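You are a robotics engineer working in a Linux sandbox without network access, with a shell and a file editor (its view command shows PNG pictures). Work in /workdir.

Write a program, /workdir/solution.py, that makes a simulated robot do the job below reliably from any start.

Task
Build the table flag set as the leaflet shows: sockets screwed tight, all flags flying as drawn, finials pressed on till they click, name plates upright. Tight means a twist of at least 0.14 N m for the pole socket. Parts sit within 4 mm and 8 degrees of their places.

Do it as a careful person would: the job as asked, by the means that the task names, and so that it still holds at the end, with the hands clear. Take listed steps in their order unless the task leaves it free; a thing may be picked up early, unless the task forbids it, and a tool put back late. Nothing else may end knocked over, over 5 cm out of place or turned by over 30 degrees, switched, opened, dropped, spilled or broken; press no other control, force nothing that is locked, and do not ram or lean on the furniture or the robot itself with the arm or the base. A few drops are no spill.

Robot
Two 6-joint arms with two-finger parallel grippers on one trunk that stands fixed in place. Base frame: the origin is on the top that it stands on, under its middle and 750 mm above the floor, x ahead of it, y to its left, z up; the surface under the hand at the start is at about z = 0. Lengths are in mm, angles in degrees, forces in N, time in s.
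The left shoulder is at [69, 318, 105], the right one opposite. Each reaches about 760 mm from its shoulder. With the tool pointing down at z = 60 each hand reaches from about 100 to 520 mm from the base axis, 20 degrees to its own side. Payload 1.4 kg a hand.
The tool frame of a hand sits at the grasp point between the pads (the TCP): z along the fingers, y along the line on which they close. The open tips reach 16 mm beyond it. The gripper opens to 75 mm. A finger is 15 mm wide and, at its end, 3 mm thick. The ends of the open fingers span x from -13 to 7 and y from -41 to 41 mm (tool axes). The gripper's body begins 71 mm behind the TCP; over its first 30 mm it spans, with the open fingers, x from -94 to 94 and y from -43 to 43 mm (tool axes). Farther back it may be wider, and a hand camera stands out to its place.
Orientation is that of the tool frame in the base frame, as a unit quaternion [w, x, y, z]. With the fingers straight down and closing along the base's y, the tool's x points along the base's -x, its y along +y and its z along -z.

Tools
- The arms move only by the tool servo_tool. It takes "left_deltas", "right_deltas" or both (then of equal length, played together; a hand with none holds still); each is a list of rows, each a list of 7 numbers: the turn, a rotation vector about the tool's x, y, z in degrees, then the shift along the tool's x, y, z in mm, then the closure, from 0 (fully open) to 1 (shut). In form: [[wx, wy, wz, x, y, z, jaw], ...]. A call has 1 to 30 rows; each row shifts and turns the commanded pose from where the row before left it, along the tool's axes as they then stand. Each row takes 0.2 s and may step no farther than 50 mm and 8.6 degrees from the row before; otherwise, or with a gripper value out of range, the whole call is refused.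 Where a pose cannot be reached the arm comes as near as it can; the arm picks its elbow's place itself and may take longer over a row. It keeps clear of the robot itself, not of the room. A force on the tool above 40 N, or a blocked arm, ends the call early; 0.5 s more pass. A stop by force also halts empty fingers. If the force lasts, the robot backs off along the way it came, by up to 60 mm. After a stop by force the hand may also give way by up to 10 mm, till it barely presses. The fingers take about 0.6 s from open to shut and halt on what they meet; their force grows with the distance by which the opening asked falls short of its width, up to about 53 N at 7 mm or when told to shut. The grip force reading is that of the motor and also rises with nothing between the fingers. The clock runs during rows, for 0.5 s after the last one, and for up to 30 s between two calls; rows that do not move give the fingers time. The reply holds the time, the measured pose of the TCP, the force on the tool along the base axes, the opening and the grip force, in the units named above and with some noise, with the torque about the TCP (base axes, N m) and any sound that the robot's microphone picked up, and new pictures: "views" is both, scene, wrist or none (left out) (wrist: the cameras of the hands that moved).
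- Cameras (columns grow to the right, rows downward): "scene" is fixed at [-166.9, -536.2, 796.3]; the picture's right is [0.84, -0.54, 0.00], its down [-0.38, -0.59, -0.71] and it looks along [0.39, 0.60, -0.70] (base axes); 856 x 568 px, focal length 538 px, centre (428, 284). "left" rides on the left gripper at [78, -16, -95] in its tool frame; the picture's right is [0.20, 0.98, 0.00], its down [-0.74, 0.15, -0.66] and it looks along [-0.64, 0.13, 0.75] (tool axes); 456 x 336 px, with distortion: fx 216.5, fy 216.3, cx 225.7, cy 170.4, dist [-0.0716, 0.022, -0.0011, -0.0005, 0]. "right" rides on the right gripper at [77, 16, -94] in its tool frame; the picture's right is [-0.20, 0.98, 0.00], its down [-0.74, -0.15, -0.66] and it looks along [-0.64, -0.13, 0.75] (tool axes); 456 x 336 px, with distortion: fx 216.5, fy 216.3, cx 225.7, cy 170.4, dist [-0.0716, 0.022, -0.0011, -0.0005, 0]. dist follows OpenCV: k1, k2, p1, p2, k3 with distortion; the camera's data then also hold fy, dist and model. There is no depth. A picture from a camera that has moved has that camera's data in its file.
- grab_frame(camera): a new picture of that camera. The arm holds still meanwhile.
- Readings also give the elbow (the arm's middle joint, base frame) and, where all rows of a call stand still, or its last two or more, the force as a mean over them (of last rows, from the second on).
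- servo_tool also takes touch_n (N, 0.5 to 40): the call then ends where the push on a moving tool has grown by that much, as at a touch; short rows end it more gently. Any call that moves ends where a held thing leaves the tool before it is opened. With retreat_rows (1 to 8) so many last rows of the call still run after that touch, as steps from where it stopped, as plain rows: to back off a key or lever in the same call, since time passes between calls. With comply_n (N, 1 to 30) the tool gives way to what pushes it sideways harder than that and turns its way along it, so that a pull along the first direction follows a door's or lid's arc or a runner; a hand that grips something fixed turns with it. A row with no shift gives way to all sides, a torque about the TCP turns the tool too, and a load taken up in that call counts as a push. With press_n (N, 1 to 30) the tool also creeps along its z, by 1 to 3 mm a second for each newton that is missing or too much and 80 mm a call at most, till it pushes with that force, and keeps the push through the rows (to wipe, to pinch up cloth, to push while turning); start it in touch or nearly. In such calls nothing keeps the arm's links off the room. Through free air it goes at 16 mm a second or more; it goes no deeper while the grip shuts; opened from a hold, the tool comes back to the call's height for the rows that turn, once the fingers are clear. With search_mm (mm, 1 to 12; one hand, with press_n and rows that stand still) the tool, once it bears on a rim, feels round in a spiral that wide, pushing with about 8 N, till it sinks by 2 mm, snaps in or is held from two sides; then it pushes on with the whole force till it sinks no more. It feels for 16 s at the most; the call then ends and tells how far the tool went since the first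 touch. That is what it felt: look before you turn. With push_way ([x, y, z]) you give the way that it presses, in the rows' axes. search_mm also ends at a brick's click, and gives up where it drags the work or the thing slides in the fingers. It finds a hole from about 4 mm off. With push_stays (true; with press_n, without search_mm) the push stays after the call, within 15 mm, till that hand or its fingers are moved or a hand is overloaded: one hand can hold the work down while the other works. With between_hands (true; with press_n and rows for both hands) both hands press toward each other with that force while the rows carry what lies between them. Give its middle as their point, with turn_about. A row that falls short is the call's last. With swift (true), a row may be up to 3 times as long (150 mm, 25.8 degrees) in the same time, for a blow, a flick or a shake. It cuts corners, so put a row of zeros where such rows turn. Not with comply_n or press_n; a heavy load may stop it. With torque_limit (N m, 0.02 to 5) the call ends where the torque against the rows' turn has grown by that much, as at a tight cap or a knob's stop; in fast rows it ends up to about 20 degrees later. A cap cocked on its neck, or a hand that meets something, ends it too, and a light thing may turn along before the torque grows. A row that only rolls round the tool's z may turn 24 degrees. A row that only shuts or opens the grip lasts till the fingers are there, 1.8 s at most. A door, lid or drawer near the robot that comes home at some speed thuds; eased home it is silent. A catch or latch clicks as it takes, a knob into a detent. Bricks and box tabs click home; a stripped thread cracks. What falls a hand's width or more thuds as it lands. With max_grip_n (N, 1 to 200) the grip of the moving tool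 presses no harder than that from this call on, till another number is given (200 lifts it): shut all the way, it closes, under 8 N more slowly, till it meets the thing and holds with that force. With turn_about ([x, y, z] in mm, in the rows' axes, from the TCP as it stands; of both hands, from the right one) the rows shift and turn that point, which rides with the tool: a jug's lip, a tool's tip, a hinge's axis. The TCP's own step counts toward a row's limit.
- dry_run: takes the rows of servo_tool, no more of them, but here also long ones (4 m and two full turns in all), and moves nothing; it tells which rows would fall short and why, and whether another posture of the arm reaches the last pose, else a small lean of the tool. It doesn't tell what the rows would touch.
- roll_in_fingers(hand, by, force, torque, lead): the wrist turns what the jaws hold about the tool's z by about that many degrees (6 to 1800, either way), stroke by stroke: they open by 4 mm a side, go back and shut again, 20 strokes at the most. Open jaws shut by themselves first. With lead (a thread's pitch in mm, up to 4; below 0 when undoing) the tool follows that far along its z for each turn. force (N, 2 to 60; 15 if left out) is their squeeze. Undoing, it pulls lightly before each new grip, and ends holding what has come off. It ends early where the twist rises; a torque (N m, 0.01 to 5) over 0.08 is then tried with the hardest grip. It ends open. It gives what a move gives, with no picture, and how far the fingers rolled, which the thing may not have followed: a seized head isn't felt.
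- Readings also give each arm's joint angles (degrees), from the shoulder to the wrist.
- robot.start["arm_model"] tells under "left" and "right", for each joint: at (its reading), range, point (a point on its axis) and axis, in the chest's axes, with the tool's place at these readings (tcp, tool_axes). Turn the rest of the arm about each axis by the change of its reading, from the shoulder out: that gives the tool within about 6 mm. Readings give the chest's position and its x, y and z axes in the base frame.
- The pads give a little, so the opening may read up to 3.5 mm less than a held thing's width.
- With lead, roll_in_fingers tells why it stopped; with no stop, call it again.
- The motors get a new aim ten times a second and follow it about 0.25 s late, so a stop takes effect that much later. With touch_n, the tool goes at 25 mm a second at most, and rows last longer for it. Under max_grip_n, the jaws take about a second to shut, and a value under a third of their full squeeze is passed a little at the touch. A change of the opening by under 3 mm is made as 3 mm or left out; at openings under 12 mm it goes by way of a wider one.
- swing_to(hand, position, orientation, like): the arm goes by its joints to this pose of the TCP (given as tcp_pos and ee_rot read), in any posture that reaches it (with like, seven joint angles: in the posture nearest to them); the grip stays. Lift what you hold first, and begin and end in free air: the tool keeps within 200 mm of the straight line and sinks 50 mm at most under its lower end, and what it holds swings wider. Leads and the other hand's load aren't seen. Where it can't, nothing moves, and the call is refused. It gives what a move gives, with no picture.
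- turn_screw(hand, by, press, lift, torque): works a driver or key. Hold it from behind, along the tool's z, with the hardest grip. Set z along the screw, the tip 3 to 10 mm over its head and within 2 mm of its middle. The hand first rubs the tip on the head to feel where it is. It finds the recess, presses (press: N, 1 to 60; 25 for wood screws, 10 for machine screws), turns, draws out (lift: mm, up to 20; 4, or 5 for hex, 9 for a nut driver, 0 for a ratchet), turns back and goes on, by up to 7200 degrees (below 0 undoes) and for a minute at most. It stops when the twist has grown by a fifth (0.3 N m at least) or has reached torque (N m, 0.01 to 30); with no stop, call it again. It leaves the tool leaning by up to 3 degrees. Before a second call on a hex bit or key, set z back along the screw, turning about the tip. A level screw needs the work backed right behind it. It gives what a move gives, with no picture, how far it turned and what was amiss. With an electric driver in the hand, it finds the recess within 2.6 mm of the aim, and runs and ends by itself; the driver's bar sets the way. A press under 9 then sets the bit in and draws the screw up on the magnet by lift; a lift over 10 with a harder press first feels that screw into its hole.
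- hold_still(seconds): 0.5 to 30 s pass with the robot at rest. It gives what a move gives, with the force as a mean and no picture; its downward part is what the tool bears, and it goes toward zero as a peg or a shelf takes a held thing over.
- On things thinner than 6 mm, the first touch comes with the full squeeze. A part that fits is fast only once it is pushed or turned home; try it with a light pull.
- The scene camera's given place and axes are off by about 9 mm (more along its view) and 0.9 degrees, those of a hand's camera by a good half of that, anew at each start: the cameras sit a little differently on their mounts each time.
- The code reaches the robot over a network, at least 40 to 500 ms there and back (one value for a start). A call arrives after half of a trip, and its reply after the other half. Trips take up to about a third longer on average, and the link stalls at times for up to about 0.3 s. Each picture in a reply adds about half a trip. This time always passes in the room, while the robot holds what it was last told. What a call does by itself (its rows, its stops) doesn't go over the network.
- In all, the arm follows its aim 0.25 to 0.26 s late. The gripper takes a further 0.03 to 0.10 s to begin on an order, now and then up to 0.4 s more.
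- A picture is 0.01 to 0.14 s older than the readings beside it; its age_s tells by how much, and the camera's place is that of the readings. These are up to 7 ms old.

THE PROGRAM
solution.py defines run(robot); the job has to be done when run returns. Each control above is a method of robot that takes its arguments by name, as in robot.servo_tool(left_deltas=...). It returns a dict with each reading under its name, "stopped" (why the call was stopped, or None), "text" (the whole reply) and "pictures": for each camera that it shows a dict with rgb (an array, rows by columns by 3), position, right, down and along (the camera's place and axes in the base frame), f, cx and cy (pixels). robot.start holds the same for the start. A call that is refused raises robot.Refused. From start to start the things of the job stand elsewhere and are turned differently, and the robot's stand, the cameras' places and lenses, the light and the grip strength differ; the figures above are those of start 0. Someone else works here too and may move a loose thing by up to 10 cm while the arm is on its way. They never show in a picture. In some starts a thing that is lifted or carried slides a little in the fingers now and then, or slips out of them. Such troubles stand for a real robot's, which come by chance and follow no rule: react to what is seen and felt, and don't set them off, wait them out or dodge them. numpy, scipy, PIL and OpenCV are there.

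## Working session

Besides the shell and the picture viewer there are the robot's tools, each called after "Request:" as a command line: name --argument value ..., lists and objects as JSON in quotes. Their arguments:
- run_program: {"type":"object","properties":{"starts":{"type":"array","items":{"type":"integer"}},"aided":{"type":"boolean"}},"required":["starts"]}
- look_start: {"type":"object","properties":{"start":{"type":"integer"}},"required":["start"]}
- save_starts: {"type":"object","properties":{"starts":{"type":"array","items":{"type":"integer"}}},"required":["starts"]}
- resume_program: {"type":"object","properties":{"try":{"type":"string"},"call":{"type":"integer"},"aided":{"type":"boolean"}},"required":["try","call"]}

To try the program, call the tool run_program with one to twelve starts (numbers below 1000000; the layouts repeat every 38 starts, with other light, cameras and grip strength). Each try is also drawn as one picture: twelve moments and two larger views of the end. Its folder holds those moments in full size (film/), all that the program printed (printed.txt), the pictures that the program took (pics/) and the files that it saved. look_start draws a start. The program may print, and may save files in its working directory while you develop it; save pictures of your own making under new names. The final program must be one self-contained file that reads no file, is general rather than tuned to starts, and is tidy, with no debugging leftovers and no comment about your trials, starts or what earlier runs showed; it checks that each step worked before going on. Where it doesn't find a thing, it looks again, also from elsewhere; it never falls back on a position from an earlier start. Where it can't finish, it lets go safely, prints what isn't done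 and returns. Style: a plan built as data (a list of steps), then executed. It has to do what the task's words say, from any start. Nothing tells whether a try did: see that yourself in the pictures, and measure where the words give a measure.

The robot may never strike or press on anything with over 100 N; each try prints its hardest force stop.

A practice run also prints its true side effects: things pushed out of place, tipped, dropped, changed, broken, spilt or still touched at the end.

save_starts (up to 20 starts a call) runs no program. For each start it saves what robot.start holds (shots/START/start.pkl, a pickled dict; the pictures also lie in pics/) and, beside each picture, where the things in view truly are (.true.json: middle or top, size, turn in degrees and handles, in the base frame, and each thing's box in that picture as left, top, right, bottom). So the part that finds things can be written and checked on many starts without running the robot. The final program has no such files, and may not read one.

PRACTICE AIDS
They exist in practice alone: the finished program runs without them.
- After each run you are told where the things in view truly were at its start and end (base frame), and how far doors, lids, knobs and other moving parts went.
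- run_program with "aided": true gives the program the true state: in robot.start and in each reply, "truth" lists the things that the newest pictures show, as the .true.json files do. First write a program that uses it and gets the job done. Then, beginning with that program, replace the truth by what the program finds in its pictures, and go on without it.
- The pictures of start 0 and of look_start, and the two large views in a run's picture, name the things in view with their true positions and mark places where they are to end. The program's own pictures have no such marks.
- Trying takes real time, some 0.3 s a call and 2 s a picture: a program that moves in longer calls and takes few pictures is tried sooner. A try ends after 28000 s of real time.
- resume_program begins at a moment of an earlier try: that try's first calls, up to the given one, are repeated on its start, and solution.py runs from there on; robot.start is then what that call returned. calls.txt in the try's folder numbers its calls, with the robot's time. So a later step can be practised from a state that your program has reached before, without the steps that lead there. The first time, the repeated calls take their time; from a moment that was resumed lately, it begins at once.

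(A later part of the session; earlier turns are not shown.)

```bash
cd /workdir && cat src/f_arm.py src/g_planning.py
```

```text
# ---------------------------------------------------------------- the arms

STIFFNESS = np.radians([80, 80, 80, 10, 10, 10])  # N m per degree
SHAKE = np.outer((1.5, -1.1, 0.7, -0.3, 0), (0.35, 0.65, -0.45, -0.5, -0.55, 0.45))
ROW_MM, ROW_DEGREES = 48.0, 8.3
SHORTFALL = re.compile(r"\(row (\d+): .*?short by ([\d.]+) mm")


def friction(q):
    """Degrees that each joint trails its aim."""
    return np.array([0.25, 0.27, 0.1, 0.48, 0.48, 0.43]) + (0, 0.09, 0.13, 0.02, 0.03, 0) * np.abs(weight_torques(q)) / STIFFNESS


def eased(count):
    """Shares of a way, from its first step to its end, that begin and end gently."""
    steps = np.minimum(1, np.minimum(np.arange(count) + 0.8, np.arange(count)[::-1] * 0.8 + 0.3) / 2.2)
    return np.cumsum(steps) / steps.sum()


class Arm:
    """One arm. It is told true poses; it turns them into what the motors must read, and leads their friction."""

    def __init__(self, robot, name):
        self.robot, self.name, self.side = robot, name, SIDES[name]
        self.stated_root = shift(60, 300 * self.side)
        self.build = Build(self.side, np.eye(4))
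        self.gains = np.ones(3)
        self.held, self.grips, self.grasp, self.taken = None, None, None, None
        self.riders = {}  # things that are stuck to the held one, with their poses in its frame
        self.opening = OPENING
        self.way, self.bias = np.zeros(6), np.zeros(6)
        self.stale = np.inf  # rows since the commanded pose was set afresh; endless once it is no longer known
        self.shunned, self.heard = [], ""  # postures that the robot wouldn't take; sounds
        self.take_readings(robot.start)
        self.aim, self.arrived = self.read, self.tool

    def take_readings(self, reply):
        self.reply = reply
        angles, mirror = reply[f"{self.name}_joint angles"], -self.side
        read = np.array([mirror * angles[0], angles[1], angles[3], angles[4], mirror * (angles[5] - 90), mirror * angles[6]])
        frames = links(self.stated_root, read)
        rates = np.radians(1000 * np.array([joint_torques(frames, frames[6, :3, 3], way) for way in np.eye(3)]))
        miss = reply[f"{self.name}_tcp_pos"] - frames[6, :3, 3]
        self.read = read + rates.T @ np.linalg.solve(rates @ rates.T + 12 * np.eye(3), miss)
        self.heard += reply.get("heard") or ""
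        for thing, at in self.load().items():
            thing.pose = self.tool @ at
        self.width, self.force = reply[f"{self.name}_gripper_width"], np.array(reply[f"{self.name}_wrist_force"])

    @property
    def joints(self):
        return self.build.true_joints(self.read, self.way)

    @property
    def tool(self):
        return self.frames(self.joints)[6]

    def frames(self, q):
        return links(self.build.root, q, self.build.tool)

    def solve(self, tool):
        return solve_joints(self.build.root, tool, self.build.tool)

    def leeway(self, q):
        """Degrees left to the nearest joint limit; far below 0 where there is no posture."""
        read = q - self.build.zero
        return np.nan_to_num(np.minimum(read - JOINT_LOW, JOINT_HIGH - read).min(-1), nan=-99)

    def steps(self, aims):
        """The tool's steps from each of these joint aims to the next, as shift and turn."""
        tools = links(self.stated_root, np.clip(aims, JOINT_LOW + 0.3, JOINT_HIGH - 0.3))[:, 6]
        return untwist(inverse(tools[:-1]) @ tools[1:])

    def rows(self, steps):
        jaw = float(np.clip(1 - self.opening / OPENING, 0, 1))
        return {f"{self.name}_deltas": [[*map(float, step[3:]), *map(float, step[:3]), jaw] for step in steps]}

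    def first_short(self, aims):
        """The number of the first of these aims that the robot says it would fall short of, or None."""
        asked = np.unique(np.linspace(0, len(aims) - 1, 30).round().astype(int))
        short = SHORTFALL.search(self.robot.dry_run(**self.rows(self.steps([self.aim, *aims[asked]])))["text"])
        return asked[int(short[1]) - 1] if short else None

    def drive(self, aims, **options):
        """Sends the joints through these aims, and tells why they were stopped, if they were."""
        steps = []
        for aim in np.clip(aims, JOINT_LOW + 0.3, JOINT_HIGH - 0.3):
            splits = (self.steps(np.linspace(self.aim, aim, count)) for count in itertools.count(2))
            steps += list(next(split for split in splits if length(split[:, :3]).max() < ROW_MM and length(split[:, 3:]).max() < ROW_DEGREES))
            self.aim = aim
        for first in range(0, len(steps), 30):
            self.take_readings(self.robot.servo_tool(**self.rows(steps[first:first + 30]), **options))
            short = SHORTFALL.search(self.reply["text"])
            stop = self.reply["stopped"] or short and float(short[2]) >= 3 and "the pose is out of its reach"
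            self.stale += np.inf if stop or short else len(steps[first:first + 30])
            if stop:
                self.aim = self.read
                self.shunned += [self.joints] * bool(short)
                return stop
        return None

    def servo(self, aims, **options):
        stop = self.drive(aims, **options)
        if stop:
            raise Trouble(f"the {self.name} arm was stopped: {stop}")

    def renew_aim(self, after=0):
        """Sets the commanded pose afresh if it has drifted for so many rows, or is not known. Only for use in free air."""
        if self.stale < after:
            return
        aim = np.clip(self.read, JOINT_LOW + 1, JOINT_HIGH - 1)
        tool, mirror = links(self.stated_root, aim)[6], -self.side
        like = [mirror * aim[0], aim[1], 0, aim[2], aim[3], mirror * aim[4] + 90, mirror * aim[5]]
        reply = self.robot.swing_to(hand=self.name, position=tool[:3, 3].tolist(), like=[float(a) for a in like],
                                    orientation=np.roll(Rotation.from_matrix(tool[:3, :3]).as_quat(), 1).tolist())
        self.aim, self.stale, self.bias = aim, 0, np.zeros(6)
        self.take_readings(reply)

    def aims_for(self, path):
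        """Aims that take the joints through true angles in spite of their friction, and the way that each then went last."""
        last, way, aims = self.joints, self.way, []
        lead = np.clip(self.aim - self.read, -friction(last) - 0.4, friction(last) + 0.4)
        for q, usual in zip(path, friction(path)):
            most = np.maximum(usual, np.abs(lead) - 0.03 * np.abs(q - last))
            lead = np.clip(lead + 2 * (q - last), np.where(lead < 0, -most, -usual), np.where(lead > 0, most, usual))
            way, last = np.clip(way + (q - last) / 0.15, -1, 1), q
            aims.append(self.build.read_joints(q, way) + lead)
        return np.array(aims), way

    def follow(self, path, **options):
        """Moves through true joint angles, a row for each."""
        aims, self.way = self.aims_for(np.array(path))
        self.servo(aims, **options)

    def travel(self, stops):
        """Moves in straight lines of the joints through the given postures, and tells whether it got there.

        Of a way that the robot wouldn't follow, no more is tried than the very beginning; an arm that is held up goes back."""
        path, last = [], self.joints
        for stop in stops:
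            tools = self.frames(np.linspace(last, stop, 8))[:, 6]
            steps = untwist(inverse(tools[:-1]) @ tools[1:])
            rows = max(7 * length(steps[:, :3]).max() / 44, 7 * length(steps[:, 3:]).max() / 7.6, np.abs(stop - last).max() / 7)
            path += list(last + (stop - last) * eased(int(rows) + 4)[:, None])
            last = stop
        aims, way = self.aims_for(np.array(path))
        short = self.first_short(aims)
        if short is not None:
            if short < 3:
                self.drive(aims[:5])
            else:
                self.shunned.append(path[short])
            return False
        self.way = way
        self.servo(aims)
        self.bias, self.arrived = np.zeros(6), self.tool
        if np.abs(self.aim - self.read).max() < 3:
            return True
        print("    held up", self.name, self.aim - self.read, self.force, self.stale)
        if self.stale < np.inf:
            self.shunned.append(self.joints)
            self.servo(aims[::-1])
        if np.abs(self.aim - self.read).max() >= 3:
            self.aim, self.stale = self.read, np.inf
        return False

    def postures(self, tools):
        path = self.solve(tools)
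        if self.leeway(path).min() < -1.5:
            raise Trouble(f"the {self.name} arm can't reach that far")
        return path

    def glide(self, goal, step=10.0, **options):
        """Moves the tool in a straight line, by at most step mm a row."""
        way = offset(goal, self.tool)
        count = int(max(length(way[:3]), 2.5 * length(way[3:])) / step + 2.5)
        self.follow(self.postures(nudge(self.tool, way * eased(count)[:, None])), **options)

    def settle(self, posture):
        """Shakes the joints loose from their friction round a posture."""
        self.servo(self.build.read_joints(posture, 0) + SHAKE)
        self.way = np.zeros(6)

    def line_up(self, goal, way, within, tries=3, point=(0, 0, 0)):
        """Comes up to a pose along a way, after shaking the joints loose, till a point of the tool is near enough to its line.

        Tells how near that is."""
        path = self.postures(pose(position=np.outer(np.linspace(-9, 0, 5), way)) @ goal)
        going = np.clip((path[-1] - path[0]) / 0.7, -1, 1)
        wanted = self.build.read_joints(path, going)
        for gain in (0.7, 0.5, 0.4, 0.4)[:tries]:
            self.servo(np.concatenate([wanted[0] + SHAKE, wanted[1:] + friction(path[-1]) * going]) + self.bias)
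            self.way, self.bias = going, np.clip(self.bias + gain * (wanted[-1] - self.read), -2, 2)
            miss = carry(self.tool, [point])[0] - carry(goal, [point])[0]
            miss = length(miss - 0.6 * (miss @ way) * way)
            if miss < within:
                break
        print("      line up", gain, miss, self.bias, self.stale)
        return miss

    def push_offset(self, q, force, way=-UP):
        """What to add to the joint aims for the fingertips to push with a force, straight down or another way."""
        frames = self.frames(q)
        return joint_torques(frames, carry(frames[..., 6, :, :], [(0, 0, 9)])[..., 0, :], force * way) / STIFFNESS

    def set_opening(self, opening, **options):
        self.opening = opening
        self.servo([self.aim] * 2, **options)

    def look(self):
        """A new picture from this hand, at rest."""
        self.servo([self.aim], views="wrist")
        pictures = self.reply.get("pictures") or {}
        if self.name not in pictures:
            pictures = self.robot.grab_frame(camera=self.name)["pictures"]
        view = View(pictures[self.name])
        view.side, view.read, view.way, view.width = self.side, self.read, self.way, self.width
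        return self.place_view(view)

    def place_view(self, view):
        tool = self.frames(self.build.true_joints(view.read, view.way))[6]
        view.place(tool, tool @ self.build.camera, self.gains)
        return view

    def body(self, q):
        """The balls of the arm's links, without the gripper."""
        frames = self.frames(q)
        return np.concatenate([moved_balls(frames[..., k, :, :], balls) for k, balls in enumerate(LINK_BALLS)], -2)

    def load(self):
        """The things that the hand carries, with their poses in tool axes."""
        things = {self.held: np.eye(4), **self.riders} if self.held else {}
        return {thing: inverse(self.grasp) @ at for thing, at in things.items()}

    def hand(self, width, skip=()):
        """The balls of the gripper and of what it carries, in tool axes."""
        load = [moved_balls(at, thing.kind.balls) for thing, at in self.load().items() if thing not in skip]
        return np.concatenate([gripper_balls(self.side, width), *load])


# ---------------------------------------------------------------- keeping clear

FAR = 30.0  # clearances beyond this all count the same
TRAVEL_MARGIN = 14.0
RETREATS = ((0, 35), (40, 0), (0, 80), (40, 60), (90, 0), (0, 140), (90, 120))  # back along the fingers, and up
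JOINT_WEIGHTS = np.array([1.3, 1.3, 1.1, 1, 1, 0.9])


def cheap_first(items, costs, most):
    order = np.argsort(costs)[:min(most, np.isfinite(costs).sum())]
    return items[order], costs[order]


def gap_to_things(balls, things):
    """For each set of balls (..., n, 4), the least gap to the table and the things."""
    flat = balls.reshape(-1, 4)
    gaps = np.minimum(flat[:, 2] - flat[:, 3], FAR)
    lows, highs = (flat[:, :3] - flat[:, 3:] - FAR).T.copy(), (flat[:, :3] + flat[:, 3:] + FAR).T.copy()
    low_all, high_all = lows.min(1), highs.max(1)
    for thing in things:
        low, high = thing.bounds()
        if (low < high_all).all() and (high > low_all).all():
            near = np.flatnonzero(np.all([(lows[k] < high[k]) & (highs[k] > low[k]) for k in range(3)], 0))
            if len(near):
                gaps[near] = np.minimum(gaps[near], thing.distance(flat[near, :3]) - flat[near, 3])
    return gaps.reshape(balls.shape[:-1]).min(-1)


def gap_between(some, others):
    apart = length(some[..., :, None, :3] - others[..., None, :, :3]) - some[..., :, None, 3] - others[..., None, :, 3]
    return apart.min((-1, -2))


class Space:
    """The room that one arm has: things stand in it, and the other arm keeps still in the given posture."""

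    def __init__(self, arm, things, other, other_joints, hand, skip=()):
        self.arm, self.things, self.hand = arm, things, hand
        rough = other.hand(other.width, skip)[2 * len(FINGER_BALLS) - 1:]
        self.other = np.concatenate([other.body(other_joints), moved_balls(other.frames(other_joints)[6], np.concatenate([rough, FINGER_HULL]))])

    def gaps(self, q):
        """For each posture, the least gap to what stands round the arm, and that to itself or to a posture that it must avoid."""
        q = np.atleast_2d(q)
        if len(q) > 400:
            return np.concatenate([self.gaps(part) for part in np.array_split(q, len(q) // 300 + 1)])
        frames, body = self.arm.frames(q), self.arm.body(q)
        tool, wrist = frames[:, 6], carry(inverse(self.arm.build.root), frames[:, 4, :3, 3])
        hand, guarded = moved_balls(tool, self.hand), moved_balls(tool, GUARDED_HULL)
        rough = np.concatenate([hand[:, 2 * len(FINGER_BALLS)::2], hand[:, 2 * len(FINGER_BALLS) + len(HAND_BALLS)][:, None],
                                moved_balls(tool, FINGER_HULL)], 1)
        outer = [gap_to_things(np.concatenate([hand, body[:, 4:]], 1), self.things), gap_between(np.concatenate([rough, body[:, 6:]], 1), self.other) - 10]
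        own = [gap_between(rough, body[:, :12]) - 4, gap_between(guarded, body[:, 2:3]), gap_between(guarded, GUARDED_FEET),
               gap_between(guarded, self.other[:3]) - 36, 1.5 * (q[:, 2] - 25), length(wrist[:, :2]) - 60]  # the last two: the elbow stretched, the wrist over the first joint
        shunned = [2 * (length((q - posture) * JOINT_WEIGHTS) - 10) for posture in self.arm.shunned]
        return np.column_stack([np.min(outer, 0), np.min(own + shunned, 0)])

    def clearance(self, q):
        return self.gaps(q).min(1)

    def route(self, start, goal, margin=TRAVEL_MARGIN):
        """Postures through which the arm gets from start to goal in straight lines of its joints, or None."""
        arm, ends = self.arm, np.array([start, goal])
        end_tools, end_gaps = arm.frames(ends)[:, 6], self.gaps(ends)

        def advance(a, b):
            """How far the way from one posture to another is free."""
            line = np.linspace(a, b, int(np.abs(a - b).max() / 1.6) + 3)
            for first in range(0, len(line), 24):
                tools = arm.frames(line[first:first + 24])[:, 6]
                away = length(tools[:, None, :3, 3] - end_tools[:, :3, 3]) + 50 * length(tools[:, None, :3, Z] - end_tools[:, :3, Z])
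                tight = (self.gaps(line[first:first + 24]) < np.minimum(margin, (end_gaps - 1.5 + 0.12 * away[..., None]).min(1))).any(1)
                if tight.any():
                    return line[int(0.8 * (first + tight.argmax()))]
            return b

        def grow(tree, target):
            chain = tree[length((np.array([chain[-1] for chain in tree]) - target) * JOINT_WEIGHTS).argmin()]
            longer = chain + [advance(chain[-1], target)]
            tree += [longer] * int(np.abs(longer[-1] - chain[-1]).max() > 2)
            return longer

        def shortened(chain):
            last = next((k for k in range(len(chain) - 1, 1, -1) if advance(chain[0], chain[k]) is chain[k]), 1)
            return [chain[last]] + (shortened(chain[last:]) if last < len(chain) - 1 else [])

        if advance(start, goal) is goal:
            return [goal]
        rng, trees, routes = np.random.default_rng(0), ([[start]], [[goal]]), []
        for count in range(900):
            own, other = trees[count % 2], trees[1 - count % 2]
            root = own[rng.integers(len(own)) * (count >= 2 * len(RETREATS))][-1]
            if count < 2 * len(RETREATS) or rng.random() < 0.4:
                tool, (back, up) = arm.frames(root)[6], RETREATS[count // 2 % len(RETREATS)]
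                target = arm.solve(nudge(tool, np.r_[up * UP - back * tool[:3, Z], 0, 0, 0] + rng.normal(size=6) * (count > 30) * (15, 15, 15, 8, 8, 8)))
            else:
                target = root + rng.choice([0, 0.5]) * (ends.mean(0) - root) + rng.normal(size=6) * rng.choice([8, 16, 30]) - (0, 10, 0, 5, 0, 0)
            if np.isfinite(target).all():
                one = grow(own, np.clip(target, JOINT_LOW + arm.build.zero + 3, JOINT_HIGH + arm.build.zero - 3))
                two = grow(other, one[-1])
                if two[-1] is one[-1]:
                    routes.append(shortened((one + two[-2::-1])[::1 - count % 2 * 2]))
            if len(routes) * count > 60:
                break
        if not routes and margin > 8:
            return self.route(start, goal, margin - 3.5)
        return min(routes, key=lambda stops: (length(np.diff([start] + stops, axis=0) * JOINT_WEIGHTS) + 25).sum(), default=None)
```

```bash
cd /workdir && cat src/i_cell.py src/n_sockets.py
```

```text
# ---------------------------------------------------------------- the work cell

# Joint angles of the left arm; the right arm takes them mirrored.
PARKED = (30, -25, 85, 70, 0, 0)
SURVEY = ((42, -41, 109, 82, 9, 39), (63, -22, 107, 71, -5, 91), (2, -12, 104, 81, -37, 80), (-57, -21, 107, 74, -23, 103),
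          (-35, 22, 62, 62, 15, 35), (-35, -25, 105, 75, 0, -15), (-66, 34, 34, 76, -41, -102), (-50, 1, 121, -13, -29, -101),
          (-62, -3, 92, 60, -6, -100), (-56, -33, 105, 79, -2, -93), (0, -35, 105, 80, 0, 0), (5, 5, 80, 66, -8, -30),
          (9, -11, 102, 80, 34, -104), (70, -16, 111, 72, 46, -97))
MAST = obstacle("mast", [Solid([(x + dx, y, z) for x, z in ((0, 0), (0, 80), (-330, 620)) for dx in (-45, 45) for y in (-45, 45)])])
FEET = [obstacle("arm foot", [box((-40, 40), (-102, 102), (0, 20))], shift(60, 300 * side)) for side in SIDES.values()]
UNSEEN = obstacle("room not yet seen", [box((215, 600), (130, 900), (0, 185)), box((140, 600), (-900, 900), (0, 120)),
                                     Solid([(x, y, z) for y in (-500, 600) for x, z in ((455, 0), (540, 330), (800, 0), (800, 330))])])


def mirrored(posture, side):
    return np.array(posture, float) * (side, 1, 1, 1, side, side)


class Cell:
    """Both arms and what is known to stand around them."""

    def __init__(self, robot):
        self.robot = robot
        self.arms = [Arm(robot, name) for name in SIDES]
        self.things = [MAST, *FEET, UNSEEN]
        self.busy, self.views, self.bare = None, [], None
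        self.zones = []  # room that the arms keep out of for the time being
        self.mounted = {}  # the parts that are on the base, by their kind and place
        self.lost, self.troubles = set(), 0  # the things that seem to have moved; the troubles of the step at hand
        self.rng = np.random.default_rng(1)

    def other(self, arm):
        return self.arms[1 - self.arms.index(arm)]

    def space(self, arm, hand=None, skip=(), beside=None):
        """The arm's room once the other arm is parked, unless that one is busy where it is, or is taken to be in the posture beside."""
        other = self.other(arm)
        things = [thing for thing in self.things + self.zones if thing not in (*skip, *arm.load(), *other.load())]
        if beside is None:
            beside = other.joints if other is self.busy else mirrored(PARKED, other.side)
        return Space(arm, things, other, beside, arm.hand(max(arm.width, arm.opening)) if hand is None else hand, skip)

    def free_arms(self):
        return [arm for arm in self.arms if arm.held is None]

    def holder(self, thing):
        return next((arm for arm in self.arms if arm.held is thing), None)

    def all(self, *kinds):
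        return [thing for thing in self.things if thing.kind in kinds]

    @property
    def base(self):
        return self.all(BASE)[0]

    def loose(self, *kinds):
        """The parts of these kinds that are not yet on the base."""
        return [thing for thing in self.all(*kinds) if thing not in self.mounted.values()]

    def others(self, *but):
        return [thing for thing in self.things if thing not in but and thing is not UNSEEN]

    def park(self, arm):
        posture = mirrored(PARKED, arm.side)
        if np.abs(arm.joints - posture).max() > 7:
            self.take_route(arm, self.space(arm, beside=self.other(arm).joints), posture)

    def go(self, arm, posture, opening=None):
        """Takes an arm to a posture through free air. The fingers go to the opening on the way; where room is short, they travel narrow."""
        if self.other(arm) is not self.busy:
            self.park(self.other(arm))
        if opening is None or abs(opening - arm.width) < 3:
            return self.take_route(arm, self.space(arm), posture, opening)
        both = self.space(arm, np.concatenate([arm.hand(max(opening, arm.width)), arm.hand(min(opening, arm.width))[:2 * len(FINGER_BALLS)]]))
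        if both.clearance([arm.joints, posture]).min() > 10:
            return self.take_route(arm, both, posture, opening)
        if opening < arm.width:
            arm.set_opening(opening)
        self.take_route(arm, self.space(arm), posture)
        if opening != arm.opening:
            arm.set_opening(opening)

    def take_route(self, arm, space, posture, opening=None):
        """Moves an arm by a free way. One that has lost its aim gets into the open first; where it won't follow, the way is planned anew."""
        for _ in range(6):
            if space.clearance(arm.joints)[0] > 8:
                arm.renew_aim(200)
            stops = space.route(arm.joints, posture)
            if stops is None:
                break
            if arm.stale == np.inf:
                line = np.linspace(arm.joints, stops[0], 30)
                stops = [line[np.r_[space.clearance(line[:-1]) > 11, True].argmax()]]
            arm.opening = arm.opening if opening is None else opening
            if arm.travel(stops) and np.allclose(stops[-1], posture):
                return
        raise Trouble(f"the {arm.name} arm finds no free way")

    def rise(self, arm):
        """Takes an arm straight up out of whatever stands round it, before anything has been seen."""
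        start = arm.tool
        outward = np.cross(unit((start[:3, 3] - arm.build.root[:3, 3]) * (1, 1, 0)), UP)
        tools = np.array([nudge(start, np.r_[(z - start[2, 3]) * UP, outward * np.interp(z, (start[2, 3], 145, 250), (0, 3, 36))])
                          for z in np.linspace(start[2, 3], 250, 9)[1:]])
        path = arm.solve(tools)
        arm.opening = OPENING
        arm.follow(path[np.isfinite(path).all(1)])
        arm.renew_aim()

    def calibrate(self):
        """Looks round with both hands, finds how the arms truly stand, and gives the points of the room that were matched."""
        for arm in self.arms:
            self.rise(arm)
        views = []
        for arm in self.arms:
            own = []
            for posture in SURVEY:
                self.go(arm, mirrored(posture, arm.side))
                own.append(arm.look())
            arm.build = Build(arm.side, find_mount(arm.side, own))
            for view in own:
                arm.place_view(view)
            views += own
        builds, points, miss = fit_builds([arm.build for arm in self.arms], views)
        print(f"arms calibrated on {len(points)} points, {miss:.2f} pixels off")
        for arm, build in zip(self.arms, builds):
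            arm.build = build
            arm.gains = table_gains([arm.place_view(view) for view in views if view.side == arm.side])
        self.views = views
        self.change_frame(np.eye(4))
        return points

    def change_frame(self, change, things=()):
        for arm in self.arms:
            arm.build.root = change @ arm.build.root
            for view in self.views:
                if view.side == arm.side:
                    arm.place_view(view)
        for thing in things:
            thing.pose = change @ thing.pose

    def sight_lines(self, eyes, point, skip=()):
        """Which of the eyes have a free line of sight to the point."""
        free, pieces = np.ones(len(eyes), bool), [piece for thing in self.others(*skip) for piece in thing.pieces()]
        if self.busy:
            pieces += gripper_pieces(self.busy.tool, self.busy.width)
            balls = np.concatenate([self.busy.body(self.busy.joints), moved_balls(self.busy.tool, gripper_balls(self.busy.side, 0)[2 * len(FINGER_BALLS):])])
            for share in np.linspace(0.2, 1, 9):
                free &= (length((point + share * (eyes - point))[:, None] - balls[:, :3]) > balls[:, 3] + 12).all(1)
        for solid, T in pieces:
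            start = carry(inverse(T), [point])[0]
            if solid.distance(start) > 1:
                free &= solid.entry(start, carry(inverse(T), eyes) - start) > 1
        return free

    def look_at(self, point, distance, skip=(), apart_from=(), square_to=None, elevation=55, rate=None):
        """A picture of a point from about that distance, from another side than some views, or square to a direction.

        rate(arm, postures) gives further costs."""
        choices = []
        for arm in [arm for arm in self.arms if arm is not self.busy]:
            count = 6000 if rate else 1500
            swing = np.degrees(np.arctan2(*(point - arm.build.root[:3, 3])[1::-1]))
            pitch, tip, roll, out, across, farther = self.rng.uniform((75, -65, -110, -75, -25, 0.85), (205, 65, 110, -35, 25, 1.5), (count, 6)).T
            tools = turn(Z, swing) @ turn(Y, pitch) @ turn(X, tip) @ turn(Z, roll)
            eye = arm.build.camera[:3, 3]
            ways = unit(np.column_stack([out, across * 0.6, np.full(count, 45.0)]) + (45, 0, 0) - eye)
            rays = np.einsum("nij,nj->ni", tools[:, :3, :3], ways)
            eyes = point - rays * distance * farther[:, None]
            tools[:, :3, 3] = eyes - tools[:, :3, :3] @ eye
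            postures = arm.solve(tools)
            costs = (np.abs(postures - arm.joints).max(1) / 60 + 3 * np.abs(farther - 1)
                     + np.abs(np.degrees(np.arcsin(-rays[:, 2])) - elevation) / 25)
            for view in apart_from:
                costs += 4 * ramp(rays @ unit(point - view.camera[:3, 3]), 0.6, 1)
            if square_to is not None:
                costs += 6 * (rays @ unit(square_to)) ** 2
            good = np.flatnonzero((arm.leeway(postures) > 3) & self.sight_lines(eyes, point, skip))
            if rate and len(good):
                costs[good] += rate(arm, postures[good])
            good = cheap_first(good, costs[good], 250)[0]
            if len(good):
                good = good[self.space(arm, None if arm.held else arm.hand(OPENING)).clearance(postures[good]) > TRAVEL_MARGIN]
            choices += [(costs[k], arm, postures[k]) for k in good[:2]]
        for _, arm, posture in sorted(choices, key=lambda choice: choice[0]):
            try:
                self.go(arm, posture, None if arm.held else OPENING)
                return arm.look()
            except Trouble as trouble:
                print(trouble)
        raise Unseen("no camera gets to see the place")


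def table_gains(views):
    """The factors that make the table top neutral grey in one camera's pictures."""
    spots = np.column_stack(grid(np.arange(110, 450, 12), np.arange(-600, 600, 12), [0]))
    colours = np.concatenate([sample(view.rgb, pixels[None])[0] for view in views
                              for pixels in [to_pixels(carry(inverse(view.camera), spots))]]).astype(float)
    colours = colours[(colours.min(1) > 70) & (colours[:, 2] > 0.78 * colours[:, 0])]
    return 150 / np.median(colours, 0)


# ---------------------------------------------------------------- sockets

ROUND = np.arange(0, 360, 15)
SOCKET_GRIPS = Grips(SOCKET, 17.3, 31, 25, lambda x, height, tilt, depth: ((height - 29) / 7) ** 2 + (tilt / 60) ** 2 + ((depth - 6) / 7) ** 2
                     + 4 * ramp(height - overhang(90 - np.abs(tilt), depth), 20.5, 14.5),
                     [0], (22, 26, 30, 34), ROUND, np.arange(-135, 136, 7.5), (2, 6, 9.5, 12.5))
FLANGE_GRIPS = Grips(SOCKET, 27, 36, 25, lambda x, height, tilt, depth: 3 + ((depth - 6) / 7) ** 2, [0], [7], ROUND, np.arange(-135, 136, 7.5), (6, 9.5, 12.5))
SOCKET_END_GRIPS = Grips(SOCKET, 38, 50, 25, lambda x, height, tilt, depth: 2 + ((depth - 6) / 7) ** 2,
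                         [0], [0], (0, 180), np.arange(-180, 180, 7.5), (2, 6, 9.5), shift(z=19) @ turn(X, 90))
SOCKET_RESTS = ((SOCKET.rests[0], (0, 8, -8, 15, -15, 22, -22, 28, -28)), (SOCKET.rests[1], LYING_LEANS))
SOCKET_SEATED = 22.0
STROKE_STEP, STROKE_OPENING = 7.5, 36.0
THREAD_TURNS = 5.3
TIGHT = 0.24  # N m, well above what is asked


def socket_errand(cell, socket, k):
    def move(arm, grips, grasps, costs):
        fit = (lean(grasps) > 115) & (grips is SOCKET_GRIPS)
        return cheapest_move(cell, arm, socket, grips, grasps[fit], costs[fit], all_round(seat(cell, STUDS[k], SOCKET_SEATED)), 0, LIFT)

    return Errand(socket, (SOCKET_GRIPS, SOCKET_END_GRIPS, FLANGE_GRIPS), LOW_LIFT, move, SOCKET_RESTS)


def place_socket(cell, k):
    move = fetch(cell, SOCKET, socket_errand, k)
    socket = move.arm.held
    move.goal = seat(cell, STUDS[k], SOCKET_SEATED) @ turn(Z, heading(inverse(cell.base.pose) @ move.goal))
    Insertion(cell, move, cell.base, STUD_TOP + 1.5 - SOCKET_SEATED, (1.4, 1.4), 7).run()
    push(move.arm, 4)
    print("    pushed to", (inverse(seat(cell, STUDS[k], 0)) @ socket.pose)[:3, 3])
    let_go(move.arm)
    socket.pose, cell.mounted[SOCKET, k] = seat(cell, STUDS[k], SOCKET_SEATED + 2), socket
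    withdraw(move.arm, 30)


def best_stroke(cell, socket):
    """The arm, and the tool's poses in the socket's frame, for a long clockwise stroke with the tool near upright."""
    choices = []
    for arm, tilt in itertools.product(cell.arms, (0, 12, -12, 25, -25, 40, 55)):
        grasps = turn(Z, np.arange(720, 0, -STROKE_STEP)) @ shift(z=35) @ turn(Y, 180 - tilt) @ shift(2.5, 0, -6)
        tools = socket.pose @ grasps
        costs = reach_costs(arm, tools, 10)
        near = np.isfinite(costs)
        costs[near] += room_costs(cell.space(arm, work_hand(arm, STROKE_OPENING), [socket]), tools[near], 10)
        for rows, first in itertools.product(range(5, 28, 2), range(len(grasps) // 2)):
            choices.append((60 / rows + abs(tilt) / 12 + 0.6 * costs[first:first + rows].mean(), arm, grasps[first:first + rows]))
    cost, arm, grasps = min(choices, key=lambda choice: choice[0])
    if not np.isfinite(cost):
        raise Trouble("no hand gets round the socket")
    return arm, grasps


def screw_socket(cell, k):
    """Turns the socket stroke by stroke till it seats, and on with the hardest grip till strokes end early at a high twist, again and again."""
    socket = cell.mounted[SOCKET, k]
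    arm, grasps = best_stroke(cell, socket)
    print("    stroke", arm.name, len(grasps), 180 - lean(grasps[0]))
    arm.grips, turned, halts, rise = SOCKET_GRIPS, 0, [], 0

    def round_socket(angles):
        return arm.postures(shift(z=rise) @ socket.pose @ turn(Z, -np.asarray(angles)) @ grasps[0])

    cell.go(arm, arm.postures(socket.pose @ grasps[0] @ shift(z=-30)), STROKE_OPENING)
    sight_base(cell, [arm.look()], socket.pose[:3, 3])
    arm.line_up(socket.pose @ grasps[0] @ shift(z=-18), (socket.pose @ grasps[0])[:3, Z], 1.5, 2)
    arm.glide(socket.pose @ grasps[0], 6)
    while True:
        hard = any(halts[-2:]) or turned > THREAD_TURNS * 360
        for _ in range(3):
            arm.settle(round_socket(0))
            arm.set_opening(0, max_grip_n=200 if hard else 20)
            if gripping(arm):
                break
            rise += 4 if arm.width > SOCKET_GRIPS.width else -4  # the pads met the flange, or nothing
            arm.set_opening(STROKE_OPENING)
            arm.follow(round_socket([0, 0]))
        if not gripping(arm) or turned > (THREAD_TURNS + 2) * 360:
            raise Trouble("the socket doesn't screw onto its stud")
        aims, arm.way = arm.aims_for(round_socket(np.arange(2, 45, 2) if any(halts[-1:]) else STROKE_STEP * np.arange(1, len(grasps))))
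        stop = arm.drive(aims, torque_limit=TIGHT if hard else 0.15)
        stroke = wrap(-heading(inverse(socket.pose) @ arm.tool @ inverse(grasps[0])) - 120) + 120
        print(f"    turned {stroke:.0f} stop {bool(stop)} w {arm.width:.1f}", arm.reply[arm.name + "_wrist_torque"], (inverse(socket.pose) @ arm.tool @ inverse(grasps[0]))[:3, 3])
        arm.set_opening(STROKE_OPENING)
        if stop and "torque" not in stop:
            raise Trouble(f"the {arm.name} arm was stopped: {stop}")
        halts.append(bool(stop) * (1 + (hard and stroke < 35) + 2 * (hard and stroke < 16)))
        if sum(halts[-4:]) >= 6:
            break
        turned += max(stroke, 30)
        arm.follow(round_socket(np.linspace(stroke, 0, int(abs(stroke) / 8) + 2)[1:]))
        if len(halts) % 3 == 0:
            sight_base(cell, [arm.look()], socket.pose[:3, 3])
    socket.pose = seat(cell, STUDS[k], SOCKET_SEATED)
    withdraw(arm, 30)


def fit_socket(cell, k):
    if (SOCKET, k) in cell.mounted:
        check_seat(cell, SOCKET, k)
    else:
        place_socket(cell, k)
    screw_socket(cell, k)
```

```bash
cd /workdir && cat > lc.py <<'EOF'
# lc.py run lo hi : the calls of a run
import pickle,sys,numpy as np,re
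L=pickle.load(open(f'/workdir/runs/{sys.argv[1]}/log.pkl','rb'))['calls']; n=0; lo,hi=map(int,sys.argv[2:4])
for name,k,r in L:
    n+=name!='dry_run'
    if lo<=n<=hi:
        h='left' if 'left_deltas' in k or k.get('hand')=='left' else 'right'
        note=' | '.join(l[:230] for l in r['text'].split('\n') if re.search('short|stop|heard|reach',l))
        print(n,name[:5],h[0],len(k.get(h+'_deltas',[])),*[f'{a}={b}' for a,b in k.items() if a in('views','max_grip_n','torque_limit')],*([np.round(r[h+'_tcp_pos']).astype(int),np.round(r[h+'_joint angles']).astype(int)[[0,1,3,4,5,6]],'w',r[h+'_gripper_width'],'F',np.round(r[h+'_wrist_force']).astype(int)] if name!='dry_run' else []),note)
EOF
python lc.py 043_start88 255 276
```

```text
255 servo r 17 [280 -98  63] [ 17   2 131  28  35 -16] w 75.0 F [ 1 -1  1] 
256 servo r 1 views=wrist [280 -98  63] [ 17   2 131  28  35 -16] w 75.0 F [0 0 1] 
256 dry_r r 30 every row is in reach
257 servo r 30 [184   9 143] [ 74  15  82  81 114  68] w 75.0 F [0 4 2] 
258 servo r 4 [202 -15 100] [ 73  23  85  83 122  66] w 75.0 F [-1 -1  2] 
259 servo r 1 views=wrist [202 -15 100] [ 73  23  85  83 122  66] w 75.0 F [ 1 -2  1] 
259 dry_r r 29 right hand would fall short: row 3, 4, 5, 6, 7, 8, 9, 10, 26 (row 3: the arm would meet the other arm; short by 22.0 mm and 5.0 degrees; another posture of the arm reaches the last pose)
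260 servo r 5 [212   3 125] [ 75  22  81  82 127  66] w 75.0 F [1 5 0] right hand out of reach, approached as far as the arm can: row 3 (row 3: the arm would meet the other arm; short by 25.0 mm and 6.0 degrees)
260 dry_r r 5 right hand would fall short: row 1, 2, 3, 4 (row 1: the arm would meet the other arm; short by 10.0 mm and 1.0 degrees; no clear posture reaches the last pose from here; it does with the tool turned by [8.0, 12.0, 4.0] degrees abo
261 servo r 5 [212   3 125] [ 75  22  81  82 127  66] w 75.0 F [ 1  1 -1] right hand out of reach, approached as far as the arm can: row 1 (row 1: the arm would meet the other arm; short by 10.0 mm and 1.0 degrees)
261 dry_r r 5 right hand would fall short: row 1, 2, 3, 4 (row 1: the arm would meet the other arm; short by 10.0 mm and 1.0 degrees; no clear posture reaches the last pose from here; it does with the tool turned by [8.0, 12.0, 4.0] degrees abo
262 servo r 5 [212   4 126] [ 75  22  81  82 127  66] w 75.0 F [ 1  1 -2] right hand out of reach, approached as far as the arm can: row 1 (row 1: the arm would meet the other arm; short by 10.0 mm and 1.0 degrees)
262 dry_r r 5 right hand would fall short: row 1, 2, 3, 4 (row 1: the arm would meet the other arm; short by 10.0 mm and 1.0 degrees; no clear posture reaches the last pose from here; it does with the tool turned by [8.0, 12.0, 4.0] degrees abo
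263 servo r 5 [212   4 126] [ 75  22  81  82 127  66] w 75.0 F [ 0  2 -2] right hand out of reach, approached as far as the arm can: row 1 (row 1: the arm would meet the other arm; short by 9.0 mm and 1.0 degrees)
263 dry_r r 5 right hand would fall short: row 1, 2, 3, 4 (row 1: the arm would meet the other arm; short by 10.0 mm and 1.0 degrees; no clear posture reaches the last pose from here; it does with the tool turned by [8.0, 12.0, 4.0] degrees abo
264 servo r 5 [212   4 126] [ 75  22  81  82 127  66] w 75.0 F [ 1  1 -1] right hand out of reach, approached as far as the arm can: row 1 (row 1: the arm would meet the other arm; short by 10.0 mm and 1.0 degrees)
264 dry_r r 5 right hand would fall short: row 1, 2, 3, 4 (row 1: the arm would meet the other arm; short by 10.0 mm and 1.0 degrees; no clear posture reaches the last pose from here; it does with the tool turned by [8.0, 12.0, 4.0] degrees abo
265 servo r 5 [212   4 126] [ 75  22  81  82 127  66] w 75.0 F [ 0  2 -1] right hand out of reach, approached as far as the arm can: row 1 (row 1: the arm would meet the other arm; short by 9.0 mm and 1.0 degrees)
266 servo l 5 [287 -25  92] [ 30  26 109  43  31  94] w 16.2 F [-4  0 -3] 
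267 servo l 1 views=wrist [287 -25  93] [ 30  26 109  43  31  94] w 16.2 F [-2  0 -3] 
268 servo r 5 [201  11 146] [ 77  22  76  86 127  68] w 75.0 F [ 0 -5 -2] right hand out of reach, approached as far as the arm can: row 4 (row 4: the arm would meet the other arm; short by 4.0 mm and 0.0 degrees)
268 dry_r r 6 right hand would fall short: row 1, 2, 3, 4, 5, 6 (row 1: the arm would meet the other arm; short by 16.0 mm and 4.0 degrees; another posture of the arm reaches the last pose)
269 servo r 5 [201  11 146] [ 77  22  76  86 127  68] w 75.0 F [ 1 -6 -2] right hand out of reach, approached as far as the arm can: row 1 (row 1: the arm would meet the other arm; short by 16.0 mm and 4.0 degrees)
269 dry_r r 6 right hand would fall short: row 1, 2, 3, 4, 5, 6 (row 1: the arm would meet the other arm; short by 16.0 mm and 4.0 degrees; another posture of the arm reaches the last pose)
270 servo r 5 [201  11 146] [ 77  22  76  86 127  68] w 75.0 F [ 0 -6 -3] right hand out of reach, approached as far as the arm can: row 1 (row 1: the arm would meet the other arm; short by 16.0 mm and 4.0 degrees)
270 dry_r r 6 right hand would fall short: row 1, 2, 3, 4, 5, 6 (row 1: the arm would meet the other arm; short by 15.0 mm and 4.0 degrees; another posture of the arm reaches the last pose)
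271 servo r 5 [201  11 146] [ 77  22  76  86 127  68] w 75.0 F [ 0 -6 -3] right hand out of reach, approached as far as the arm can: row 1 (row 1: the arm would meet the other arm; short by 15.0 mm and 4.0 degrees)
271 dry_r r 6 right hand would fall short: row 1, 2, 3, 4, 5, 6 (row 1: the arm would meet the other arm; short by 16.0 mm and 4.0 degrees; another posture of the arm reaches the last pose)
272 servo r 5 [201  11 146] [ 77  22  76  86 127  68] w 75.0 F [ 0 -5 -3] right hand out of reach, approached as far as the arm can: row 1 (row 1: the arm would meet the other arm; short by 15.0 mm and 4.0 degrees)
272 dry_r r 6 right hand would fall short: row 1, 2, 3, 4, 5, 6 (row 1: the arm would meet the other arm; short by 16.0 mm and 4.0 degrees; another posture of the arm reaches the last pose)
273 servo r 5 [201  11 146] [ 77  22  76  86 127  68] w 75.0 F [ 1 -4 -2] right hand out of reach, approached as far as the arm can: row 1 (row 1: the arm would meet the other arm; short by 16.0 mm and 4.0 degrees)
273 dry_r r 6 right hand would fall short: row 1, 2, 3, 4, 5, 6 (row 1: the arm would meet the other arm; short by 16.0 mm and 4.0 degrees; another posture of the arm reaches the last pose)
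274 servo r 5 [201  11 146] [ 77  22  76  86 127  68] w 75.0 F [ 0 -5 -2] right hand out of reach, approached as far as the arm can: row 1 (row 1: the arm would meet the other arm; short by 16.0 mm and 4.0 degrees)
275 servo l 1 views=wrist [287 -26  94] [ 30  26 109  43  31  94] w 16.2 F [ 1  0 -3] 
276 servo r 2 [201  11 146] [ 77  22  76  86 127  68] w 75.0 F [ 0 -4 -2] right hand out of reach, approached as far as the arm can: row 1 (row 1: the arm would meet the other arm; short by 4.0 mm and 0.0 degrees)
276 dry_r r 6 right hand would fall short: row 1, 2, 3, 4, 5, 6 (row 1: the arm would meet the other arm; short by 16.0 mm and 4.0 degrees; another posture of the arm reaches the last pose)
```

```bash
cd /workdir && cat off.py; cat > t111.py <<'EOF'
import pickle,glob,re,collections
C=collections.Counter()
for d in sorted(glob.glob('runs/04[0-3]_start*')):
    try: L=pickle.load(open(d+'/log.pkl','rb'))['calls']
    except Exception: continue
    n=0; ev=[]
    for name,k,r in L:
        n+=name!='dry_run'
        m=re.search(r'\(row (\d+): (.*?); short by ([\d.]+)',r['text'])
        if m: C[name,m[2]]+=1; ev.append(f'{n}{name[0]}{m[1]}:{m[2].split()[-2]}{m[2].split()[-1]}:{float(m[3]):.0f}')
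    print(d[-11:],len(ev),*ev[:7])
print(C)
EOF
python t111.py | cut -c1-230
```

```text
# off.load(run, ck) -> the cell as checkpointed, without a robot
import S,pickle,time
from S import *
np.set_printoptions(precision=1,suppress=True,linewidth=170)
def _named():
    out={}
    for k,v in vars(S).items():
        if isinstance(v,type) and v.__module__=='S' or isinstance(v,(Kind,Thing,Grips)): out[k]=v
        elif isinstance(v,(tuple,list)) and v and isinstance(v[0],(Kind,Thing,Grips)): out.update({f'{k}{i}':x for i,x in enumerate(v)})
    return out
def load(run,ck):
    named=_named(); named['robot']=None
    class U(pickle.Unpickler):
        def persistent_load(s,k): return named[k]
    with open(f'/workdir/runs/{run}/ck_{ck:04d}.pkl','rb') as f:
        pickle.load(f); cell,state=U(f).load()
    cell.busy=None; cell.zones=[]; cell.lost=getattr(cell,'lost',set()); cell.troubles=getattr(cell,'troubles',0)
    for a in cell.arms: a.riders=getattr(a,'riders',{}); a.shunned=getattr(a,'shunned',[]); a.heard=''; a.stale=getattr(a,'stale',0); a.arrived=getattr(a,'arrived',None)
    return cell
040_start63 1 274d10:theshoulder):3
040_start66 0
040_start67 2 124s1:thisposture:0 493d4:otherarm:5
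040_start68 0
040_start69 0
040_start70 21 386d12:otherarm:53 386d2:otherarm:13 387s3:otherarm:13 387d1:otherarm:5 388s1:otherarm:4 388d1:otherarm:10 389s1:otherarm:10
040_start71 1 312s1:thisposture:0
040_start72 0
040_start73 0
040_start75 1 164s1:thisposture:0
040_start76 0
040_start77 0
041_start56 0
041_start60 0
041_start63 1 195s6:robot'sbody:4
041_start72 0
041_start73 0
041_start74 0
041_start77 1 586d20:robot'sbody:6
041_start78 0
042_start56 0
042_start60 0
042_start63 0
042_start72 1 120s1:thisposture:0
042_start74 0
042_start79 0
042_start80 0
042_start81 0
042_start82 0
042_start83 0
042_start84 0
042_start85 0
043_start63 2 79s5:robot'sbody:3 258d4:otherarm:24
043_start67 12 508d22:otherarm:4 508d22:otherarm:4 508d22:otherarm:4 508d22:otherarm:4 508d22:otherarm:4 508d22:otherarm:4 508d21:otherarm:4
043_start68 0
043_start69 0
043_start72 0
043_start86 0
043_start87 0
043_start88 241 259d3:otherarm:22 260s3:otherarm:25 260d1:otherarm:10 261s1:otherarm:10 261d1:otherarm:10 262s1:otherarm:10 262d1:otherarm:10
043_start89 1 94s1:thisposture:0
043_start90 0
043_start91 2 560d4:otherarm:13 835d23:otherarm:34
043_start92 0
Counter({('dry_run', 'the arm would meet the other arm'): 144, ('servo_tool', 'the arm would meet the other arm'): 134, ('servo_tool', "the arm can't take that pose from this posture"): 5, ('servo_tool', "the arm would meet the ro
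```

```bash
cd /workdir && cat > t112.py <<'EOF'
# the closest parts of the two arms where the robot said that they would meet
from off import *
import re,glob
names=['sh']*3+['upper']*6+['fore']*6+['wrist']*4
def rd(r,n):
    a,m=r[n+'_joint angles'],-SIDES[n]; return np.array([m*a[0],a[1],a[3],a[4],m*(a[5]-90),m*a[6]])
def parts(side,q,w):
    F=links(shift(60,300*side),q); body=np.concatenate([moved_balls(F[k],b) for k,b in enumerate(LINK_BALLS)])
    g=gripper_balls(side,w); return np.concatenate([body,moved_balls(F[6],g),moved_balls(F[6],GUARDED_HULL)]),names+['finger']*(2*len(FINGER_BALLS))+['hand%d'%i for i in range(len(HAND_BALLS))]+['cam']+['hull%d'%i for i in range(5)]
for d in sorted(glob.glob('runs/04[0-3]_start*')+glob.glob('runs/03[6-9]_start*')):
    try: L=pickle.load(open(d+'/log.pkl','rb'))['calls']
    except Exception: continue
    n=0; seen=set()
    for name,k,r in L:
        n+=name!='dry_run'
        if name=='servo_tool' and 'other arm' in r['text'] and len(seen)<3:
            q={h:rd(r,h) for h in SIDES}; key=tuple(np.round(np.r_[q['left'],q['right']]/2))
            if key in seen: continue
            seen.add(key)
            (A,na),(B,nb)=(parts(SIDES[h],q[h],r[h+'_gripper_width']) for h in SIDES)
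            G=length(A[:,None,:3]-B[None,:,:3])-A[:,None,3]-B[None,:,3]
            out=[];got=set()
            for i in np.argsort(G.ravel())[:3000]:
                a,b=divmod(i,len(B)); kk=(na[a].rstrip('0123456789'),nb[b].rstrip('0123456789'))
                if kk not in got and len(got)<5: got.add(kk); out.append(f'{na[a]}/{nb[b]} {G[a,b]:.0f}')
            print(d[-11:],n,'l' if 'left_deltas' in k else 'r',*out,sep=' | ')
EOF
python t112.py
```

```text
036_start53 | 249 | r | hull3/cam -18 | hull3/finger -12 | hull3/wrist -11 | hull3/hull1 2 | hand2/cam 5
036_start53 | 252 | r | hull3/cam -24 | hull3/finger -22 | hull3/hull1 -18 | hull3/wrist -12 | hand17/hull1 -9
040_start70 | 387 | l | hull3/hull2 -7 | hull3/hand11 10 | cam/hull2 15 | fore/fore 29 | fore/upper 30
040_start70 | 388 | l | hull3/hull2 -7 | hull3/hand11 10 | cam/hull2 18 | fore/fore 30 | hull3/finger 30
043_start88 | 260 | r | hull1/cam 8 | hand25/hull3 15 | hull1/hull3 19 | hull1/finger 26 | cam/cam 27
043_start88 | 268 | r | hull1/cam 22 | hand25/hull3 29 | hull1/hull3 34 | hull1/finger 40 | cam/hull0 41
043_start88 | 331 | r | hull1/cam 23 | hand25/hull3 30 | hull1/hull3 33 | cam/hull0 40 | hull1/finger 41
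```

```bash
cd /workdir && cat > t113.py <<'EOF'
exec(open('t112.py').read().split('for d in')[0])
best={}
for d in sorted(glob.glob('runs/04[0-3]_start*')):
    try: L=pickle.load(open(d+'/log.pkl','rb'))['calls']
    except Exception: continue
    n=0
    for name,k,r in L:
        n+=name!='dry_run'
        if name=='servo_tool' and 'short' not in r['text'] and length(np.array(r['left_tcp_pos'])-r['right_tcp_pos'])<230:
            (A,na),(B,nb)=(parts(SIDES[h],rd(r,h),r[h+'_gripper_width']) for h in SIDES)
            G=length(A[:,None,:3]-B[None,:,:3])-A[:,None,3]-B[None,:,3]
            g=[x.rstrip('0123456789') if not x.startswith('hull') else x for x in na]; g=np.array([{'hull0':'tip','hull1':'tip','hull2':'mid','hull3':'mid','hull4':'big'}.get(x,x) for x in g])
            for a in('tip','mid','big','cam'):
                for b in ('tip','mid','big','cam','wrist','fore','hand'):
                    v=min(G[g==a][:,g==b].min(),G[g==b][:,g==a].min()); best.setdefault((a,b),{}); best[a,b][d[-11:]]=min(best[a,b].get(d[-11:],99),v)
for k,v in best.items(): print(k,sorted(round(x) for x in v.values())[:12])
EOF
python t113.py
```

```text
Traceback (most recent call last):
  File "/workdir/t113.py", line 15, in <module>
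    v=min(G[g==a][:,g==b].min(),G[g==b][:,g==a].min()); best.setdefault((a,b),{}); best[a,b][d[-11:]]=min(best[a,b].get(d[-11:],99),v)
          ~^^^^^^
IndexError: boolean index did not match indexed array along axis 0; size of axis is 139 but size of corresponding boolean axis is 140
```

```bash
cd /workdir && sed -i "s/\['wrist'\]\*4/['wrist']*3/" t112.py && python t112.py && python t113.py
```

```text
036_start53 | 249 | r | hull4/hull0 -18 | hull4/finger -12 | hand3/hull0 5 | wrist/hull4 6 | hand3/finger 6
036_start53 | 252 | r | hull4/hull0 -24 | hull4/finger -22 | hand18/hull2 -9 | hand3/finger -1 | wrist/hull4 1
040_start70 | 387 | l | hull4/hull3 -7 | hull4/hand12 10 | fore/fore 29 | fore/upper 30 | hull4/finger 31
040_start70 | 388 | l | hull4/hull3 -7 | hull4/hand12 10 | fore/fore 30 | hull4/finger 30 | fore/upper 31
043_start88 | 260 | r | hull2/hull0 8 | hand26/hull4 15 | cam/hull4 16 | hull2/finger 26 | finger/hull0 39
043_start88 | 268 | r | hull2/hull0 22 | hand26/hull4 29 | cam/hull4 30 | hull2/finger 40 | fore/wrist 42
043_start88 | 331 | r | hull2/hull0 23 | hand26/hull4 30 | cam/hull4 32 | hull2/finger 41 | fore/wrist 42
('tip', 'tip') [-33, -32, -30, -29, -28, -27, -25, -24, -23, -23, -22, -22]
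('tip', 'mid') [-31, -28, -24, -23, -21, -19, -15, -14, -12, -12, -11, -11]
('tip', 'big') [-42, -36, -29, -28, -27, -25, -23, -22, -22, -22, -19, -18]
('tip', 'cam') [7, 17, 20, 26, 29, 32, 33, 37, 38, 40, 42, 43]
('tip', 'wrist') [36, 45, 48, 51, 54, 55, 59, 64, 64, 67, 69, 72]
('tip', 'fore') [73, 83, 94, 97, 99, 99, 99, 99, 99, 99, 99, 99]
('tip', 'hand') [-9, -4, 2, 2, 7, 9, 10, 10, 11, 11, 12, 12]
('mid', 'tip') [-31, -28, -24, -23, -21, -19, -15, -14, -12, -12, -11, -11]
('mid', 'mid') [0, 2, 5, 5, 9, 9, 10, 12, 14, 15, 15, 16]
('mid', 'big') [-35, -34, -32, -32, -31, -29, -29, -27, -26, -23, -23, -23]
('mid', 'cam') [4, 20, 20, 23, 32, 37, 38, 38, 41, 43, 50, 53]
('mid', 'wrist') [25, 34, 36, 39, 41, 41, 48, 50, 52, 56, 56, 56]
('mid', 'fore') [69, 73, 77, 87, 99, 99, 99, 99, 99, 99, 99, 99]
('mid', 'hand') [10, 13, 14, 15, 15, 15, 16, 16, 16, 20, 21, 21]
('big', 'tip') [-42, -36, -29, -28, -27, -25, -23, -22, -22, -22, -19, -18]
('big', 'mid') [-35, -34, -32, -32, -31, -29, -29, -27, -26, -23, -23, -23]
('big', 'big') [-39, -37, -34, -28, -28, -27, -27, -26, -26, -24, -23, -19]
('big', 'cam') [-13, -10, -7, -2, 4, 7, 8, 9, 9, 11, 13, 13]
('big', 'wrist') [-1, 8, 9, 9, 11, 13, 13, 19, 20, 22, 22, 25]
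('big', 'fore') [56, 62, 66, 66, 70, 70, 70, 71, 71, 72, 72, 75]
('big', 'hand') [-19, -15, -15, -11, -11, -11, -10, -8, -7, -6, -5, -5]
('cam', 'tip') [7, 17, 20, 26, 29, 32, 33, 37, 38, 40, 42, 43]
('cam', 'mid') [4, 20, 20, 23, 32, 37, 38, 38, 41, 43, 50, 53]
('cam', 'big') [-13, -10, -7, -2, 4, 7, 8, 9, 9, 11, 13, 13]
('cam', 'cam') [32, 60, 61, 70, 71, 77, 86, 92, 95, 99, 99, 99]
('cam', 'wrist') [36, 37, 48, 60, 62, 63, 63, 68, 68, 69, 69, 70]
('cam', 'fore') [67, 68, 74, 90, 96, 99, 99, 99, 99, 99, 99, 99]
('cam', 'hand') [15, 18, 24, 27, 28, 30, 32, 32, 34, 34, 35, 38]
```

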